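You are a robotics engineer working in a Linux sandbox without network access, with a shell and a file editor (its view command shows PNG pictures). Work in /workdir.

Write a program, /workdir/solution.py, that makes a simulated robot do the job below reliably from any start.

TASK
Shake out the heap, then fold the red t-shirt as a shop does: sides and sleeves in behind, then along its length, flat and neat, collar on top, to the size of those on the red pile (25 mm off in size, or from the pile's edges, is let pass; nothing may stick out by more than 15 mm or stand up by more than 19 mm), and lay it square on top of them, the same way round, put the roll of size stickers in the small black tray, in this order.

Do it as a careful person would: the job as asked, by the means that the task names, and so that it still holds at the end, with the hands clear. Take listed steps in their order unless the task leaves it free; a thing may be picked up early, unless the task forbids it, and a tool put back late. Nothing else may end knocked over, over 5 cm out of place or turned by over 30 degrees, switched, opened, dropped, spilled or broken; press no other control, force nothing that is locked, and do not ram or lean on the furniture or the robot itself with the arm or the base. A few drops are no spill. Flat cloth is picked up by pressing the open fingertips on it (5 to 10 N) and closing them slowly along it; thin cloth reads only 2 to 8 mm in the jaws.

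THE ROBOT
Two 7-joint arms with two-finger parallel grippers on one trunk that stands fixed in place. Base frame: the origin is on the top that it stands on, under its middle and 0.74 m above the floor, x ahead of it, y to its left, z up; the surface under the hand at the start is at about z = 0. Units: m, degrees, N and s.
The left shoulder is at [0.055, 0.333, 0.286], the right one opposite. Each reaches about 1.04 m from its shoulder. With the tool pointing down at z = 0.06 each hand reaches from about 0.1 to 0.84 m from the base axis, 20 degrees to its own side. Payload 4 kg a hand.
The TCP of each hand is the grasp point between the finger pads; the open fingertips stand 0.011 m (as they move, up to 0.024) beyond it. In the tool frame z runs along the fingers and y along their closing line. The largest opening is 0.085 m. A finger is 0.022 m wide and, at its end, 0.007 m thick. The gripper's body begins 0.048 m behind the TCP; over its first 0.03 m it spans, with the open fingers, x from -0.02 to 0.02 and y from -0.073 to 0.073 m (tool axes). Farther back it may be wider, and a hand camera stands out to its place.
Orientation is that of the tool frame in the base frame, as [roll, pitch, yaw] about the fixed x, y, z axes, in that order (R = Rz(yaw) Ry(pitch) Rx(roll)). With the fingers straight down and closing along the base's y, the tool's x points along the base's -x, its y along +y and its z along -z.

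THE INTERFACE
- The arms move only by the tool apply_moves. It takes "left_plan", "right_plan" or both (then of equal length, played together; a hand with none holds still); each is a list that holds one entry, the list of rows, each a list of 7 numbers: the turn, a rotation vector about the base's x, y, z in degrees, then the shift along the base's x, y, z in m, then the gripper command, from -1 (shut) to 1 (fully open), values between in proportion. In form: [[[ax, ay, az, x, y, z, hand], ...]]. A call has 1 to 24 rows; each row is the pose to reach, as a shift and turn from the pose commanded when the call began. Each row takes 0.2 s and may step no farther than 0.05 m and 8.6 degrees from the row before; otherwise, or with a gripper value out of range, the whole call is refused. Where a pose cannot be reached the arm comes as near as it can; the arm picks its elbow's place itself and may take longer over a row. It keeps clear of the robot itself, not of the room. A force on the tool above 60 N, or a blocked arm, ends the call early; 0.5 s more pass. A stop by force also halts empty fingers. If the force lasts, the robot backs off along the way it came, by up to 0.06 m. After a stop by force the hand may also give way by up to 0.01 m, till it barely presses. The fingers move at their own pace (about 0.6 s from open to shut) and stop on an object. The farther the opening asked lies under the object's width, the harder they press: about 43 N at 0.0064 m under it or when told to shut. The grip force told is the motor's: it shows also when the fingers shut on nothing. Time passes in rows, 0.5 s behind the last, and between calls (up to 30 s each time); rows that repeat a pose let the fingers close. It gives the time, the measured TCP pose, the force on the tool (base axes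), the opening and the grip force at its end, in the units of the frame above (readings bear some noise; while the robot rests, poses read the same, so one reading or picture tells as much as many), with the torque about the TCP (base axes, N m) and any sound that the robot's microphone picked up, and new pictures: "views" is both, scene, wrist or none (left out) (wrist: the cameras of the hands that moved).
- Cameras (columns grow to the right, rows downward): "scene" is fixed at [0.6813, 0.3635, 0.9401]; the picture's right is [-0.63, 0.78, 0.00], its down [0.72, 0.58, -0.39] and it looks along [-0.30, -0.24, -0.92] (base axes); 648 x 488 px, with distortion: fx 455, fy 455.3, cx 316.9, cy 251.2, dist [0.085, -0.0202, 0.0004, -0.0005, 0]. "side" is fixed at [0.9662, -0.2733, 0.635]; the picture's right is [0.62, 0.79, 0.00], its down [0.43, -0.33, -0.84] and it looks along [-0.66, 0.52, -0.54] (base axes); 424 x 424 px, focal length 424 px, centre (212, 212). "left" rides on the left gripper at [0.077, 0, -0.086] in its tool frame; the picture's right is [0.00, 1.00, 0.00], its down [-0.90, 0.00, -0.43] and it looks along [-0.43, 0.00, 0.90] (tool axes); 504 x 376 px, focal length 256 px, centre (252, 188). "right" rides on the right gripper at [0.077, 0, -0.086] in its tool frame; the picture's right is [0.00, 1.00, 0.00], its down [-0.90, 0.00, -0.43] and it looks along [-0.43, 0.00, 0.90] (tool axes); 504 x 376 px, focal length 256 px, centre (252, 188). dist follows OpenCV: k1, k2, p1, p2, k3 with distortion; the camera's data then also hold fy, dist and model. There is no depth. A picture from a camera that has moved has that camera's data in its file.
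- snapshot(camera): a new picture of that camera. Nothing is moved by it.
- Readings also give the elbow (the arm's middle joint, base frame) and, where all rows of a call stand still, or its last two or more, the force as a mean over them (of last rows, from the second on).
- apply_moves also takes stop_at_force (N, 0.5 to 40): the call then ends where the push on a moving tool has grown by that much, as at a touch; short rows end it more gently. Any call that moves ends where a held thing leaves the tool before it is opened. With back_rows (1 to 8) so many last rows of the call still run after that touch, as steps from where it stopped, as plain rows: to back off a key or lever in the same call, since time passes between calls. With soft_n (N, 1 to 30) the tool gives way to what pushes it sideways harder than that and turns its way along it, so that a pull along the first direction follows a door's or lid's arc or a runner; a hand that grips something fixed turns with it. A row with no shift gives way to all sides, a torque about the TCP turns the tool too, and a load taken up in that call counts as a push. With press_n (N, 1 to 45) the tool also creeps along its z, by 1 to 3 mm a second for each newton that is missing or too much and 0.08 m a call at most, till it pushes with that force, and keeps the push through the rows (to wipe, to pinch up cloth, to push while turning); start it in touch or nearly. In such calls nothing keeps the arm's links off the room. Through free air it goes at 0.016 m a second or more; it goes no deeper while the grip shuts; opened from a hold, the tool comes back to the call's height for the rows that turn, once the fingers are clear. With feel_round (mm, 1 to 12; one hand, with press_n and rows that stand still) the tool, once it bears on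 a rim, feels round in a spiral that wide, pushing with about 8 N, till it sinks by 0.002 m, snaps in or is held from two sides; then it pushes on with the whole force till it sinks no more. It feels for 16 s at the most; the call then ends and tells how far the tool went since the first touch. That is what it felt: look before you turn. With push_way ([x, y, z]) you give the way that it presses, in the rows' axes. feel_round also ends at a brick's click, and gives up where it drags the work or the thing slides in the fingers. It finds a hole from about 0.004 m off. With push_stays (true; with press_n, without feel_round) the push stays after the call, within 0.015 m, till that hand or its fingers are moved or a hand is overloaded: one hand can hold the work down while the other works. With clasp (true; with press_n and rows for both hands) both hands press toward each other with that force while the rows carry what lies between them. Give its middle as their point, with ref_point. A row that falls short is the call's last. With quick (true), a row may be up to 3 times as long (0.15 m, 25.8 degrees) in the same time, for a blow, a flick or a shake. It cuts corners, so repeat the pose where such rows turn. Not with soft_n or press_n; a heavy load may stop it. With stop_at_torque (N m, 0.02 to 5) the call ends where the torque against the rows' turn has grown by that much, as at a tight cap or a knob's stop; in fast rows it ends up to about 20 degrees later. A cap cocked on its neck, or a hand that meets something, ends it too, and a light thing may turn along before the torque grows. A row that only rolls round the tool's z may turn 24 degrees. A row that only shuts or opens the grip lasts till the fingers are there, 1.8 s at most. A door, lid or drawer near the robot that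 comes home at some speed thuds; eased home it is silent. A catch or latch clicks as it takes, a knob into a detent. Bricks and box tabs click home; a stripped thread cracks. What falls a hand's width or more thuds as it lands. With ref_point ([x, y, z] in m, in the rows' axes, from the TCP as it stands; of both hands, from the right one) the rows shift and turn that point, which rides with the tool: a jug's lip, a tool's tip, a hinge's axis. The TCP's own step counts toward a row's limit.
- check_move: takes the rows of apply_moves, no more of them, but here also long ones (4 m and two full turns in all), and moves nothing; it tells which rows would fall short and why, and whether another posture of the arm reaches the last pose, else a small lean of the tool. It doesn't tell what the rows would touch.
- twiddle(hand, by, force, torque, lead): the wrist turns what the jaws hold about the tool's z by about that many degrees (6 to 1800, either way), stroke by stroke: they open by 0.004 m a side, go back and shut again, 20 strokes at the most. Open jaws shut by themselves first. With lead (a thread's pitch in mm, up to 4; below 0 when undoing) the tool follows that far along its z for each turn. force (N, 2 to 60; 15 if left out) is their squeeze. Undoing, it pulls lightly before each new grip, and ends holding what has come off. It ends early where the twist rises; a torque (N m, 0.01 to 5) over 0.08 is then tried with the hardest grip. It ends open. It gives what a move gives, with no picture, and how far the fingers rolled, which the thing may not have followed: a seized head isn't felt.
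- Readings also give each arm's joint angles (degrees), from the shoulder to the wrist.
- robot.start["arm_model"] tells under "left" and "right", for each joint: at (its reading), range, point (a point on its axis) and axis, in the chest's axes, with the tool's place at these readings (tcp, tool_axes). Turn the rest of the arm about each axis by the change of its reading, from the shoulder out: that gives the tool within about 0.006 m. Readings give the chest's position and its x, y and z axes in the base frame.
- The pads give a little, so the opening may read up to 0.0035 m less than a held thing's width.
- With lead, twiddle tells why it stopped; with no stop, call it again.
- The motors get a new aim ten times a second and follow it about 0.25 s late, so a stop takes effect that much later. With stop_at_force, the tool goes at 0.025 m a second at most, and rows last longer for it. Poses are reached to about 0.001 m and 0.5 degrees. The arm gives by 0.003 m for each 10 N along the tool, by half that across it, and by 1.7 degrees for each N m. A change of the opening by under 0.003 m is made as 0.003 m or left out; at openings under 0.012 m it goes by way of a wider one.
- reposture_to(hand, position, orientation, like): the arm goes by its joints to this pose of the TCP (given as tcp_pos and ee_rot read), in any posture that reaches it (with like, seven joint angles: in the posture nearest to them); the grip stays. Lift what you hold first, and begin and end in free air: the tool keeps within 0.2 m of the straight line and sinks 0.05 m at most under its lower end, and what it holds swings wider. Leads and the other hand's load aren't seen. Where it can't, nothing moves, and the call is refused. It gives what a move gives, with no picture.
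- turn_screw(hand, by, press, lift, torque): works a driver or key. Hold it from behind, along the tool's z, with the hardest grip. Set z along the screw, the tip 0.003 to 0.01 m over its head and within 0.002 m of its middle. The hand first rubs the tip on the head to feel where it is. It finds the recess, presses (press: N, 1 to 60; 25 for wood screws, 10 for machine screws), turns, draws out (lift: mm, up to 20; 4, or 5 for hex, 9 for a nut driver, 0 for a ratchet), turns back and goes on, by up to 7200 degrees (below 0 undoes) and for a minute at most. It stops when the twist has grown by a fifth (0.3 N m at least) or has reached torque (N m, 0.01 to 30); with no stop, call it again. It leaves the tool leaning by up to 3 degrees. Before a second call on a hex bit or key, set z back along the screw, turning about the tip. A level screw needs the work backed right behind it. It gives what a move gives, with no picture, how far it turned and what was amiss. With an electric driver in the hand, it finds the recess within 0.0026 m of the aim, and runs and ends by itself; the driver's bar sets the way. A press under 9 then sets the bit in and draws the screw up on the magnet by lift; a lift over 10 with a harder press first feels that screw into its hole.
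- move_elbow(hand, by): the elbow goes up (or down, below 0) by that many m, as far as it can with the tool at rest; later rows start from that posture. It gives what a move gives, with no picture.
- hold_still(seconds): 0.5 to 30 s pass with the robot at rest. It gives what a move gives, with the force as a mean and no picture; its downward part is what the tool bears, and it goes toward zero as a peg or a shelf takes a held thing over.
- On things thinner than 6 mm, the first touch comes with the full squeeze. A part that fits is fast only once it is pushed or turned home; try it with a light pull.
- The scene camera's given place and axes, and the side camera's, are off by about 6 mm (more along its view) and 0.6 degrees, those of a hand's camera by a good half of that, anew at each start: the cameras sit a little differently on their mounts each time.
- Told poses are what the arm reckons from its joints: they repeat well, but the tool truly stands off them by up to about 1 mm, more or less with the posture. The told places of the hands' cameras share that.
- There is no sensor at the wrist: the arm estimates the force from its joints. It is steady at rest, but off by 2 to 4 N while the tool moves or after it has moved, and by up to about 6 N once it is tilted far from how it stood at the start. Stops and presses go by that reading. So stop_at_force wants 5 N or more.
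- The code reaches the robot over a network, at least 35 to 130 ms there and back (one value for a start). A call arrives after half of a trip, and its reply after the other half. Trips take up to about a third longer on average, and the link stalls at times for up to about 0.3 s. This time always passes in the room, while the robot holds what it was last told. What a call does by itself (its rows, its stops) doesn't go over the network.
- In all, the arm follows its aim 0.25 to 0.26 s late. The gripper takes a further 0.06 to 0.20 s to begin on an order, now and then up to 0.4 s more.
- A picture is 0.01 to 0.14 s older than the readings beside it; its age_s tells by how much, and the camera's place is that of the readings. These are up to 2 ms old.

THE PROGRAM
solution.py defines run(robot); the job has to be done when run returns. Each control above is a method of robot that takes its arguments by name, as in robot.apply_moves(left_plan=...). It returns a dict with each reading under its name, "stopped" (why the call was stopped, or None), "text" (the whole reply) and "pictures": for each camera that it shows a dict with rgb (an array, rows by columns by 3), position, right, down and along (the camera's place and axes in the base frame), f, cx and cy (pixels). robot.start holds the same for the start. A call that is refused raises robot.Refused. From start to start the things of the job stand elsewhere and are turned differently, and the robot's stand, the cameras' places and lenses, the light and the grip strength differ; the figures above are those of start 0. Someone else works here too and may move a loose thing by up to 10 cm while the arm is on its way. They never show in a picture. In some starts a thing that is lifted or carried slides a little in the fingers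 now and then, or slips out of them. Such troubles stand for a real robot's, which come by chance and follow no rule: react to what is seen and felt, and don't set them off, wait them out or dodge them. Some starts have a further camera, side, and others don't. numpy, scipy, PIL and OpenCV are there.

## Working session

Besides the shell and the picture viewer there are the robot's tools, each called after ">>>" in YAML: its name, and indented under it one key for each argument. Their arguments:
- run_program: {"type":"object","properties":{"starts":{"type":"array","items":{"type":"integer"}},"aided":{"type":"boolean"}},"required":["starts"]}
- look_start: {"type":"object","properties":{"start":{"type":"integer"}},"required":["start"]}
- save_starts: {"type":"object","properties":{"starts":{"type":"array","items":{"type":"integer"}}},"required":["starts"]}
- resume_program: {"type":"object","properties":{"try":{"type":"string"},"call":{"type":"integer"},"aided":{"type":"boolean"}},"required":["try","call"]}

Start 0 reads:
clock: 0.0
left_tcp_pos: [0.4209, 0.3445, 0.3751]
left_ee_rot: [-180.0, 0.1, 180.0]
left_force: [0.0, 0.0, 0.0]
left_wrist_torque: [0.0, 0.0, 0.0]
left_grip_width: 0.0852
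left_gripper_force: 0.1
left_joint angles: [-57.1, 36.3, -100.3, 85.6, 36.3, 99.5, 141.4]
left_elbow: [0.1821, 0.542, 0.628]
right_tcp_pos: [0.3741, -0.0392, 0.3325]
right_ee_rot: [180.0, 0.0, -180.0]
right_force: [0.0, 0.0, 0.0]
right_wrist_torque: [0.0, 0.0, 0.0]
right_grip_width: 0.0852
right_gripper_force: 0.0
right_joint angles: [34.8, 16.7, -10.8, 82.2, 3.2, 81.3, 134.3]
right_elbow: [0.1621, -0.266, 0.6889]
chest position: [-0.0001, 0.0, 0.2859]
chest axes: [[1.0, 0.0, 0.0], [0.0, 1.0, 0.0], [0.0, 0.0, 1.0]]
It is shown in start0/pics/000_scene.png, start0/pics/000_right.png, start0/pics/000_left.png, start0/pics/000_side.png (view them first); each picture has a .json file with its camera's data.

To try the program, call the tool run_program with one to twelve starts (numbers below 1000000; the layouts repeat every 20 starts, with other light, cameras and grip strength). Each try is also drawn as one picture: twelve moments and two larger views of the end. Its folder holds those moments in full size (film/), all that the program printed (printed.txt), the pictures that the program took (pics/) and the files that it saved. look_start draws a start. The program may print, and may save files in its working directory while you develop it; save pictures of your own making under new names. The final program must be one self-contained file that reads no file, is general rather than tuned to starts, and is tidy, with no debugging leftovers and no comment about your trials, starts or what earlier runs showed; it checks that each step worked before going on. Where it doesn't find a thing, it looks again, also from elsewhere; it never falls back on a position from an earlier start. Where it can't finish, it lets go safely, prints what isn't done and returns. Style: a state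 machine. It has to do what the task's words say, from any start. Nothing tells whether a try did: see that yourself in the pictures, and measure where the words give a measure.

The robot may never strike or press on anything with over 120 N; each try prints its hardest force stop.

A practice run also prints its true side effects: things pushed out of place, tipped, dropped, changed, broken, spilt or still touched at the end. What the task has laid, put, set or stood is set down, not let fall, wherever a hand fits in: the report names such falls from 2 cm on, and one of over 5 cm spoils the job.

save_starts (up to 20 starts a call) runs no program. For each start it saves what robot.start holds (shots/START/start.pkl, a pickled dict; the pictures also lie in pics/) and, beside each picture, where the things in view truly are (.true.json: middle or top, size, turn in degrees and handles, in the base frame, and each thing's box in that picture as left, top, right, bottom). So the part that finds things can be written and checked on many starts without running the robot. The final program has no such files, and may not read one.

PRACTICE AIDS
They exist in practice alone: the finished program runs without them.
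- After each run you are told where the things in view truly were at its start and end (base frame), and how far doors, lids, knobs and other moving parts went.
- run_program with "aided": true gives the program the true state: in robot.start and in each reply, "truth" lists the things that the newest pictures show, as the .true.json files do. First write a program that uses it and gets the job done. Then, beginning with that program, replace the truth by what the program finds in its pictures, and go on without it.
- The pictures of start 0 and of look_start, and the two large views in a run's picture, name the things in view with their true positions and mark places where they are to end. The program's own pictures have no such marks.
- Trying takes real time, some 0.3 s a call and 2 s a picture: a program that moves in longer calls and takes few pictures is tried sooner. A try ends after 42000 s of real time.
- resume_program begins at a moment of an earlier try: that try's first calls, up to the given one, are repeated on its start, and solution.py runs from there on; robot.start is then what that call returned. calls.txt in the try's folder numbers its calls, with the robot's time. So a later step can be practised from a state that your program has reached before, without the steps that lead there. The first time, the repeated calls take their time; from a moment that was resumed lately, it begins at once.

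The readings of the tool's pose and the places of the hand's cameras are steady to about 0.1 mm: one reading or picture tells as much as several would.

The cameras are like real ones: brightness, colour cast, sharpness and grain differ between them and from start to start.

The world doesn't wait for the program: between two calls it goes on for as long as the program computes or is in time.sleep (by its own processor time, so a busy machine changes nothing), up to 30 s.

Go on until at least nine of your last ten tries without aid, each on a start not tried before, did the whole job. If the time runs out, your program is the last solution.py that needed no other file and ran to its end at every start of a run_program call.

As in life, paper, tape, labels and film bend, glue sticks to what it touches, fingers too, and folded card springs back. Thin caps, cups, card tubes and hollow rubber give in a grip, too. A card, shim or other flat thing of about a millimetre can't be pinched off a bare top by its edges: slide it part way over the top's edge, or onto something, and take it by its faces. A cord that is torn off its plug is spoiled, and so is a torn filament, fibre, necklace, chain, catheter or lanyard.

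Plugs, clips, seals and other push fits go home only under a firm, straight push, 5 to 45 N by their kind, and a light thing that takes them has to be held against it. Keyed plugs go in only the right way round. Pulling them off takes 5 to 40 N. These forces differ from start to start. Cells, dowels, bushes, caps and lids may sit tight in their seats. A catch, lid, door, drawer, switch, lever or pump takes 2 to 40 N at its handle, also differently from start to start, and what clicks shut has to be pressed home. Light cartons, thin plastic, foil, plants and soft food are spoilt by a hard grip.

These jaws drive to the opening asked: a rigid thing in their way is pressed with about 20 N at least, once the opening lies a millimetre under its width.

```bash
cd /workdir; ls -laR . | head -50; cat start0/pics/*.json; nproc; free -g; python3 -c "import cv2, scipy, numpy; print(cv2.__version__, scipy.__version__, numpy.__version__)"; pip list 2>/dev/null
```

```text
.:
total 16
drwxr-xr-x  4 agent agent 4096 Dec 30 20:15 .
drwxr-xr-x 22 root  root  4096 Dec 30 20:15 ..
drwxr-xr-x  2 agent agent 4096 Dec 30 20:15 pics
drwxr-xr-x  3 agent agent 4096 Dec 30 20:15 start0

./pics:
total 8
drwxr-xr-x 2 agent agent 4096 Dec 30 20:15 .
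drwxr-xr-x 4 agent agent 4096 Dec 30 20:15 ..

./start0:
total 12
drwxr-xr-x 3 agent agent 4096 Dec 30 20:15 .
drwxr-xr-x 4 agent agent 4096 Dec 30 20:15 ..
drwxr-xr-x 2 agent agent 4096 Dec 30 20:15 pics

./start0/pics:
total 1308
drwxr-xr-x 2 agent agent   4096 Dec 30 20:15 .
drwxr-xr-x 3 agent agent   4096 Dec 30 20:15 ..
-rw-r--r-- 1 agent agent    197 Jan  1  1970 000_left.json
-rw-r--r-- 1 agent agent 281571 Jan  1  1970 000_left.png
-rw-r--r-- 1 agent agent    198 Jan  1  1970 000_right.json
-rw-r--r-- 1 agent agent 227220 Jan  1  1970 000_right.png
-rw-r--r-- 1 agent agent    273 Jan  1  1970 000_scene.json
-rw-r--r-- 1 agent agent 502493 Jan  1  1970 000_scene.png
-rw-r--r-- 1 agent agent    196 Jan  1  1970 000_side.json
-rw-r--r-- 1 agent agent 298212 Jan  1  1970 000_side.png
{"position": [0.3436, 0.3441, 0.4612], "right": [-0.0005, 1.0, -0.0012], "down": [0.9017, 0.0009, 0.4323], "along": [0.4323, -0.0008, -0.9017], "f": 256.4, "cx": 252.0, "cy": 188.0, "age_s": 0.021}{"position": [0.2973, -0.0399, 0.4196], "right": [-0.0011, 1.0, -0.0009], "down": [0.9026, 0.0014, 0.4306], "along": [0.4306, -0.0004, -0.9026], "f": 256.4, "cx": 252.0, "cy": 188.0, "age_s": 0.044}{"position": [0.6813, 0.3635, 0.9401], "right": [-0.6284, 0.7779, 0.0], "down": [0.7164, 0.5788, -0.3896], "along": [-0.303, -0.2448, -0.921], "f": 455.0, "cx": 316.9, "cy": 251.2, "fy": 455.3, "dist": [0.085, -0.0202, 0.0004, -0.0005, 0], "model": "radial", "age_s": 0.05}{"position": [0.9662, -0.2733, 0.635], "right": [0.6174, 0.7867, 0.0], "down": [0.4266, -0.3348, -0.8402], "along": [-0.661, 0.5187, -0.5423], "f": 423.5, "cx": 212.0, "cy": 212.0, "age_s": 0.065}2
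               total        used        free      shared  buff/cache   available
Mem:               3           0           3           0           0           3
Swap:              0           0           0
4.12.0 1.16.1 2.3.5
```

View /workdir/start0/pics/000_scene.png

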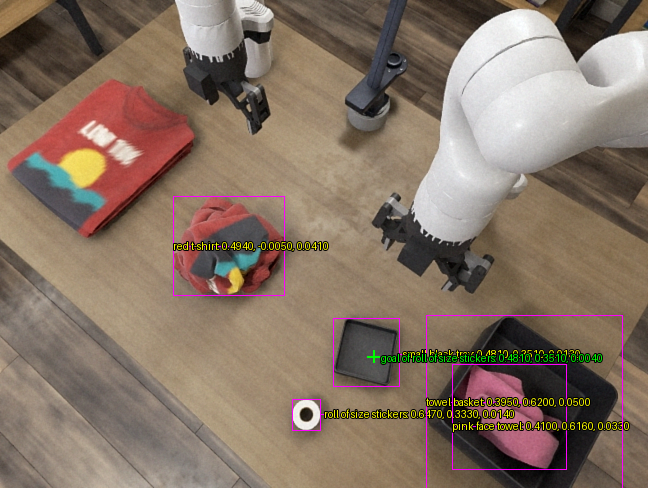

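View /workdir/start0/pics/000_side.png

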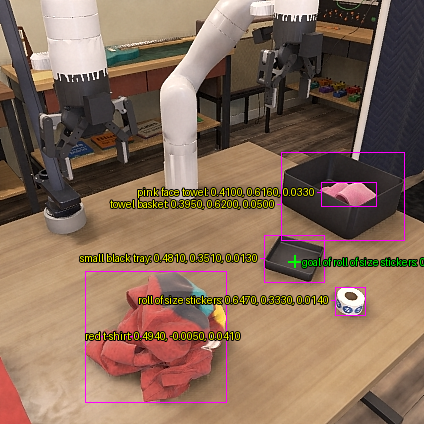

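View /workdir/start0/pics/000_left.png

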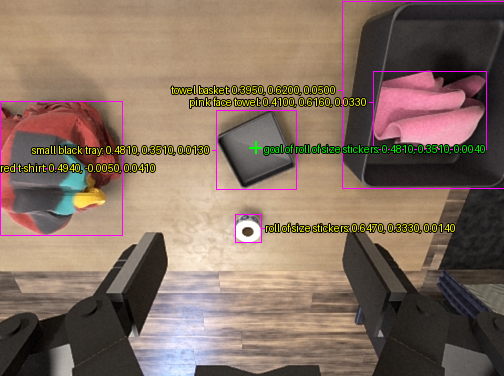

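View /workdir/start0/pics/000_right.png

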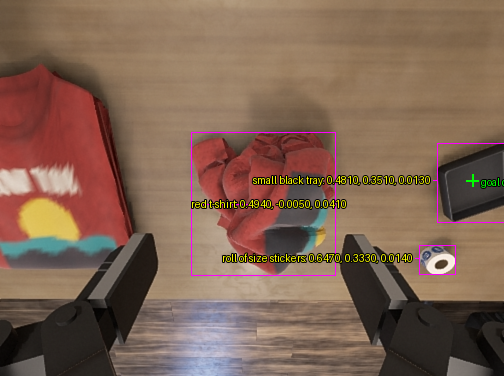

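>>> save_starts:
  starts: [0,1,2,3,4,5,6,7,8,9,10,11,12,13,14,15,16,17,18,19]

```text
shots/0: start.pkl, pics/000_scene.true.json, pics/000_right.true.json, pics/000_left.true.json, pics/000_side.true.json
shots/1: start.pkl, pics/000_scene.true.json, pics/000_right.true.json, pics/000_left.true.json, pics/000_side.true.json
shots/2: start.pkl, pics/000_scene.true.json, pics/000_right.true.json, pics/000_left.true.json, pics/000_side.true.json
shots/3: start.pkl, pics/000_scene.true.json, pics/000_right.true.json, pics/000_left.true.json, pics/000_side.true.json
shots/4: start.pkl, pics/000_scene.true.json, pics/000_right.true.json, pics/000_left.true.json, pics/000_side.true.json
shots/5: start.pkl, pics/000_scene.true.json, pics/000_right.true.json, pics/000_left.true.json, pics/000_side.true.json
shots/6: start.pkl, pics/000_scene.true.json, pics/000_right.true.json, pics/000_left.true.json, pics/000_side.true.json
shots/7: start.pkl, pics/000_scene.true.json, pics/000_right.true.json, pics/000_left.true.json, pics/000_side.true.json
shots/8: start.pkl, pics/000_scene.true.json, pics/000_right.true.json, pics/000_left.true.json, pics/000_side.true.json
shots/9: start.pkl, pics/000_scene.true.json, pics/000_right.true.json, pics/000_left.true.json, pics/000_side.true.json
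shots/10: start.pkl, pics/000_scene.true.json, pics/000_right.true.json, pics/000_left.true.json, pics/000_side.true.json
shots/11: start.pkl, pics/000_scene.true.json, pics/000_right.true.json, pics/000_left.true.json, pics/000_side.true.json
shots/12: start.pkl, pics/000_scene.true.json, pics/000_right.true.json, pics/000_left.true.json, pics/000_side.true.json
shots/13: start.pkl, pics/000_scene.true.json, pics/000_right.true.json, pics/000_left.true.json, pics/000_side.true.json
shots/14: start.pkl, pics/000_scene.true.json, pics/000_right.true.json, pics/000_left.true.json, pics/000_side.true.json
shots/15: start.pkl, pics/000_scene.true.json, pics/000_right.true.json, pics/000_left.true.json, pics/000_side.true.json
shots/16: start.pkl, pics/000_scene.true.json, pics/000_right.true.json, pics/000_left.true.json, pics/000_side.true.json
shots/17: start.pkl, pics/000_scene.true.json, pics/000_right.true.json, pics/000_left.true.json, pics/000_side.true.json
shots/18: start.pkl, pics/000_scene.true.json, pics/000_right.true.json, pics/000_left.true.json, pics/000_side.true.json
shots/19: start.pkl, pics/000_scene.true.json, pics/000_right.true.json, pics/000_left.true.json, pics/000_side.true.json
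```

```bash
cd /workdir; ls shots/0 shots/0/pics; cat shots/0/pics/000_scene.true.json; echo; python3 -c "
import pickle
d=pickle.load(open('shots/0/start.pkl','rb'))
for k,v in d.items():
    if k=='pictures':
        for c,p in v.items(): print(c,{a:(b if a!='rgb' else b.shape) for a,b in p.items()})
    else: print(k,v)
"
```

```text
shots/0:
pics
start.pkl

shots/0/pics:
000_left.json
000_left.png
000_left.true.json
000_right.json
000_right.png
000_right.true.json
000_scene.json
000_scene.png
000_scene.true.json
000_side.json
000_side.png
000_side.true.json
{"time_s": 0.0, "things": [{"name": "red t-shirt", "centre": [0.494, -0.005, 0.041], "corners": [[0.559, 0.08, 0.058], [0.394, 0.059, 0.008], [0.419, -0.134, 0.009], [0.597, -0.076, 0.009]], "top_z": 0.131, "own_corners": [[0.399, -0.018, 0.009], [0.502, 0.017, 0.001], [0.408, -0.112, 0.008], [0.419, 0.059, 0.001]], "lies_open": 0.12, "neck": [0.6, -0.039, 0.004], "box": [173, 196, 284, 295]}, {"name": "roll of size stickers", "centre": [0.647, 0.333, 0.014], "size": [0.052, 0.052, 0.028], "yaw": 79.0, "tilt": 0, "foot_top_z": [0.0, 0.028], "box": [292, 399, 320, 430]}, {"name": "band tray", "top": [0.481, 0.351, 0.004], "size": [0.104, 0.104], "yaw": 115.0}, {"name": "small black tray", "centre": [0.481, 0.351, 0.013], "size": [0.11, 0.11, 0.025], "yaw": 115.0, "tilt": 0, "foot_top_z": [0.0, 0.025], "box": [333, 318, 399, 386]}, {"name": "pink face towel", "centre": [0.41, 0.616, 0.033], "corners": [[0.365, 0.708, 0.027], [0.374, 0.52, 0.01], [0.445, 0.521, 0.024], [0.445, 0.713, 0.027]], "top_z": 0.079, "own_corners": [[0.42, 0.584, 0.007], [0.365, 0.708, 0.027], [0.468, 0.6, 0.007], [0.384, 0.518, 0.043]], "lies_open": 0.18, "box": [452, 364, 566, 469]}, {"name": "towel basket", "centre": [0.395, 0.62, 0.05],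 "size": [0.22, 0.24, 0.1], "yaw": 90.0, "tilt": 0, "foot_top_z": [0.0, 0.1], "box": [426, 315, 622, 510]}]}
stopped None
text clock: 0.0
left_tcp_pos: [0.4209, 0.3445, 0.3751]
left_ee_rot: [-180.0, 0.1, 180.0]
left_force: [0.0, 0.0, 0.0]
left_wrist_torque: [0.0, 0.0, 0.0]
left_grip_width: 0.0852
left_gripper_force: 0.1
left_joint angles: [-57.1, 36.3, -100.3, 85.6, 36.3, 99.5, 141.4]
left_elbow: [0.1821, 0.542, 0.628]
right_tcp_pos: [0.3741, -0.0392, 0.3325]
right_ee_rot: [180.0, 0.0, -180.0]
right_force: [0.0, 0.0, 0.0]
right_wrist_torque: [0.0, 0.0, 0.0]
right_grip_width: 0.0852
right_gripper_force: 0.0
right_joint angles: [34.8, 16.7, -10.8, 82.2, 3.2, 81.3, 134.3]
right_elbow: [0.1621, -0.266, 0.6889]
chest position: [-0.0001, 0.0, 0.2859]
chest axes: [[1.0, 0.0, 0.0], [0.0, 1.0, 0.0], [0.0, 0.0, 1.0]]
clock 0.0
left_tcp_pos [0.4209, 0.3445, 0.3751]
left_ee_rot [-180.0, 0.1, 180.0]
left_force [0.0, 0.0, 0.0]
left_wrist_torque [0.0, 0.0, 0.0]
left_grip_width 0.0852
left_gripper_force 0.1
left_joint angles [-57.1, 36.3, -100.3, 85.6, 36.3, 99.5, 141.4]
left_elbow [0.1821, 0.542, 0.628]
right_tcp_pos [0.3741, -0.0392, 0.3325]
right_ee_rot [180.0, 0.0, -180.0]
right_force [0.0, 0.0, 0.0]
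right_wrist_torque [0.0, 0.0, 0.0]
right_grip_width 0.0852
right_gripper_force 0.0
right_joint angles [34.8, 16.7, -10.8, 82.2, 3.2, 81.3, 134.3]
right_elbow [0.1621, -0.266, 0.6889]
chest position [-0.0001, 0.0, 0.2859]
chest axes [[1.0, 0.0, 0.0], [0.0, 1.0, 0.0], [0.0, 0.0, 1.0]]
scene {'position': array([0.6813, 0.3635, 0.9401]), 'right': array([-0.6284,  0.7779,  0.    ]), 'down': array([ 0.7164,  0.5788, -0.3896]), 'along': array([-0.303 , -0.2448, -0.921 ]), 'f': 455.0, 'cx': 316.9, 'cy': 251.2, 'fy': 455.3, 'dist': array([ 0.085 , -0.0202,  0.0004, -0.0005,  0.    ]), 'model': 'radial', 'age_s': 0.05, 'rgb': (488, 648, 3)}
right {'position': array([ 0.2973, -0.0399,  0.4196]), 'right': array([-1.1e-03,  1.0e+00, -9.0e-04]), 'down': array([0.9026, 0.0014, 0.4306]), 'along': array([ 4.306e-01, -4.000e-04, -9.026e-01]), 'f': 256.4, 'cx': 252.0, 'cy': 188.0, 'age_s': 0.044, 'rgb': (376, 504, 3)}
left {'position': array([0.3436, 0.3441, 0.4612]), 'right': array([-5.0e-04,  1.0e+00, -1.2e-03]), 'down': array([9.017e-01, 9.000e-04, 4.323e-01]), 'along': array([ 4.323e-01, -8.000e-04, -9.017e-01]), 'f': 256.4, 'cx': 252.0, 'cy': 188.0, 'age_s': 0.021, 'rgb': (376, 504, 3)}
side {'position': array([ 0.9662, -0.2733,  0.635 ]), 'right': array([0.6174, 0.7867, 0.    ]), 'down': array([ 0.4266, -0.3348, -0.8402]), 'along': array([-0.661 ,  0.5187, -0.5423]), 'f': 423.5, 'cx': 212.0, 'cy': 212.0, 'age_s': 0.065, 'rgb': (424, 424, 3)}
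arm_model {'left': {'at': [-57.09, 36.34, -100.26, 85.64, 36.3, 99.47, 141.43], 'range': [[-175.0, 175.0], [-126.0, 126.0], [-175.0, 175.0], [2.0, 145.0], [-175.0, 175.0], [-117.0, 117.0], [-175.0, 175.0]], 'point': [[0.06, 0.33, -0.1283], [0.0555, 0.3329, 0.0], [0.1179, 0.441, 0.1695], [0.1819, 0.5421, 0.3427], [0.3388, 0.4102, 0.3811], [0.4203, 0.3449, 0.3987], [0.4205, 0.3446, 0.2313]], 'axis': [[0.0, 0.0, -1.0], [-0.8395, 0.5433, 0.0], [0.3219, 0.4974, 0.8055], [0.5802, 0.5687, -0.5831], [0.7705, -0.6154, 0.1664], [0.6239, 0.7815, 0.0009], [0.002, -0.0005, -1.0]], 'slides': [False, False, False, False, False, False, False], 'tcp': [0.4208, 0.3446, 0.0892], 'tool_axes': [[-1.0, 0.0005, -0.002], [0.0005, 1.0, -0.0005], [0.002, -0.0005, -1.0]]}, 'right': {'at': [34.8, 16.74, -10.83, 82.25, 3.16, 81.31, 134.34], 'range': [[-175.0, 175.0], [-126.0, 126.0], [-175.0, 175.0], [2.0, 145.0], [-175.0, 175.0], [-117.0, 117.0], [-175.0, 175.0]], 'point': [[0.06, -0.33, -0.1283], [0.0631, -0.3344, 0.0], [0.1165, -0.3051, 0.2015], [0.1617, -0.266, 0.4033], [0.3012, -0.1142, 0.3721], [0.3743, -0.0392, 0.3561], [0.3742, -0.0391, 0.1887]], 'axis': [[0.0, 0.0, 1.0], [-0.5707, 0.8212, 0.0], [-0.2366, -0.1644, -0.9576], [-0.7083, 0.7039, 0.0541], [-0.691, -0.7069, 0.1512], [-0.7152, 0.699, -0.0003], [-0.0001, 0.0003, 1.0]], 'slides': [False, False, False, False, False, False, False], 'tcp': [0.3742, -0.0391, 0.0466], 'tool_axes': [[-1.0, 0.0001, -0.0001], [0.0001, 1.0, -0.0003], [0.0001, -0.0003, -1.0]]}}
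```

```bash
cd /workdir; cat > mont.py <<'E'
import pickle,cv2,numpy as np
for g in range(2):
    ims=[]
    for s in range(g*10,g*10+10):
        d=pickle.load(open(f'shots/{s}/start.pkl','rb'))
        p=d['pictures']['scene']
        print(s,list(d['pictures']),p['rgb'].shape,np.round(p['position'],3),np.round(p['along'],2),p['f'],d['left_tcp_pos'],d['right_tcp_pos'])
        im=cv2.resize(p['rgb'][:,:,::-1],(648,488)).copy()
        cv2.putText(im,str(s),(10,30),0,1,(0,255,0),2)
        ims.append(im)
    ims+= [np.zeros_like(ims[0])]*2
    cv2.imwrite(f'pics/m{g}.png',np.vstack([np.hstack(ims[i*3:i*3+3]) for i in range(4)]))
E
python3 mont.py; which gcc g++ cc clang; python3 -c "import numba" ; python3 -c "import torch"; python3 -c "import mujoco"; python3 -c "import matplotlib"; python3 --version
```

```text
0 ['scene', 'right', 'left', 'side'] (488, 648, 3) [0.681 0.364 0.94 ] [-0.3  -0.24 -0.92] 455.0 [0.4209, 0.3445, 0.3751] [0.3741, -0.0392, 0.3325]
1 ['scene', 'right', 'left', 'side'] (488, 648, 3) [0.353 0.135 1.   ] [ 0.11  0.11 -0.99] 418.4 [0.4347, 0.4521, 0.3565] [0.3758, 0.0172, 0.328]
2 ['scene', 'right', 'left', 'side'] (488, 648, 3) [0.74  0.046 0.968] [-0.37  0.2  -0.91] 613.3 [0.4921, 0.5477, 0.2941] [0.3764, 0.0109, 0.3086]
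3 ['scene', 'right', 'left', 'side'] (488, 648, 3) [0.693 0.123 0.961] [-0.31  0.09 -0.95] 658.0 [0.3857, 0.3825, 0.3298] [0.3767, -0.0061, 0.3267]
4 ['scene', 'right', 'left', 'side'] (488, 648, 3) [ 0.173 -0.034  0.972] [ 0.21  0.14 -0.97] 454.3 [0.4639, 0.2829, 0.3384] [0.4444, -0.1177, 0.2886]
5 ['scene', 'right', 'left', 'side'] (488, 648, 3) [0.671 0.294 0.998] [-0.21  0.01 -0.98] 658.0 [0.4339, 0.4524, 0.3201] [0.3743, 0.0421, 0.2524]
6 ['scene', 'right', 'left', 'side'] (488, 648, 3) [0.61  0.063 0.998] [-0.24  0.15 -0.96] 658.0 [0.4796, 0.3274, 0.3502] [0.3698, -0.0708, 0.3483]
7 ['scene', 'right', 'left', 'side'] (488, 648, 3) [0.733 0.402 0.989] [-0.34 -0.1  -0.93] 525.4 [0.4228, 0.5813, 0.2934] [0.3758, 0.0156, 0.3357]
8 ['scene', 'right', 'left', 'side'] (488, 648, 3) [0.585 0.109 1.   ] [-0.17  0.02 -0.99] 646.5 [0.3607, 0.2864, 0.3719] [0.4536, -0.0746, 0.3313]
9 ['scene', 'right', 'left', 'side'] (488, 648, 3) [0.51  0.322 1.011] [-0.07 -0.09 -0.99] 404.5 [0.4546, 0.4858, 0.3278] [0.3764, 0.0039, 0.3686]
10 ['scene', 'right', 'left', 'side'] (488, 648, 3) [0.353 0.157 1.004] [ 0.14  0.01 -0.99] 622.5 [0.4585, 0.4275, 0.3725] [0.3758, -0.0219, 0.3389]
11 ['scene', 'right', 'left', 'side'] (488, 648, 3) [0.538 0.251 1.003] [-0.2  -0.18 -0.96] 454.5 [0.4247, 0.34, 0.3611] [0.4532, -0.0778, 0.3722]
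12 ['scene', 'right', 'left', 'side'] (488, 648, 3) [0.619 0.169 0.981] [-0.31 -0.03 -0.95] 565.2 [0.4046, 0.363, 0.3401] [0.4528, -0.0794, 0.3529]
13 ['scene', 'right', 'left', 'side'] (488, 648, 3) [0.587 0.132 1.013] [-0.17  0.05 -0.98] 658.0 [0.4049, 0.3631, 0.3317] [0.3733, -0.0456, 0.2983]
14 ['scene', 'right', 'left', 'side'] (488, 648, 3) [0.188 0.087 0.983] [ 0.18 -0.05 -0.98] 618.9 [0.4552, 0.2984, 0.3371] [0.4432, -0.1222, 0.2894]
15 ['scene', 'right', 'left', 'side'] (488, 648, 3) [0.668 0.03  0.955] [-0.34  0.08 -0.94] 658.0 [0.3717, 0.2702, 0.3564] [0.4485, -0.1002, 0.322]
16 ['scene', 'right', 'left', 'side'] (488, 648, 3) [0.638 0.072 0.979] [-0.28  0.14 -0.95] 658.0 [0.4433, 0.3134, 0.3356] [0.3725, -0.0506, 0.3588]
17 ['scene', 'right', 'left', 'side'] (488, 648, 3) [ 0.592 -0.062  0.952] [-0.19  0.37 -0.91] 614.3 [0.4541, 0.4609, 0.3563] [0.3738, 0.0431, 0.2526]
18 ['scene', 'right', 'left', 'side'] (488, 648, 3) [0.609 0.418 0.971] [-0.32 -0.3  -0.9 ] 489.1 [0.4672, 0.5146, 0.2801] [0.3762, 0.0112, 0.3547]
19 ['scene', 'right', 'left', 'side'] (488, 648, 3) [0.497 0.41  0.99 ] [-0.08 -0.24 -0.97] 480.7 [0.3622, 0.4939, 0.351] [0.376, 0.017, 0.37]
Python 3.13.15which: no gcc in (/usr/local/sbin:/usr/local/bin:/usr/sbin:/usr/bin:/sbin:/bin)
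which: no g++ in (/usr/local/sbin:/usr/local/bin:/usr/sbin:/usr/bin:/sbin:/bin)
which: no cc in (/usr/local/sbin:/usr/local/bin:/usr/sbin:/usr/bin:/sbin:/bin)
which: no clang in (/usr/local/sbin:/usr/local/bin:/usr/sbin:/usr/bin:/sbin:/bin)
Traceback (most recent call last):
  File "<string>", line 1, in <module>
    import numba
ModuleNotFoundError: No module named 'numba'
Traceback (most recent call last):
  File "<string>", line 1, in <module>
    import torch
ModuleNotFoundError: No module named 'torch'
Traceback (most recent call last):
  File "<string>", line 1, in <module>
    import matplotlib
ModuleNotFoundError: No module named 'matplotlib'
```

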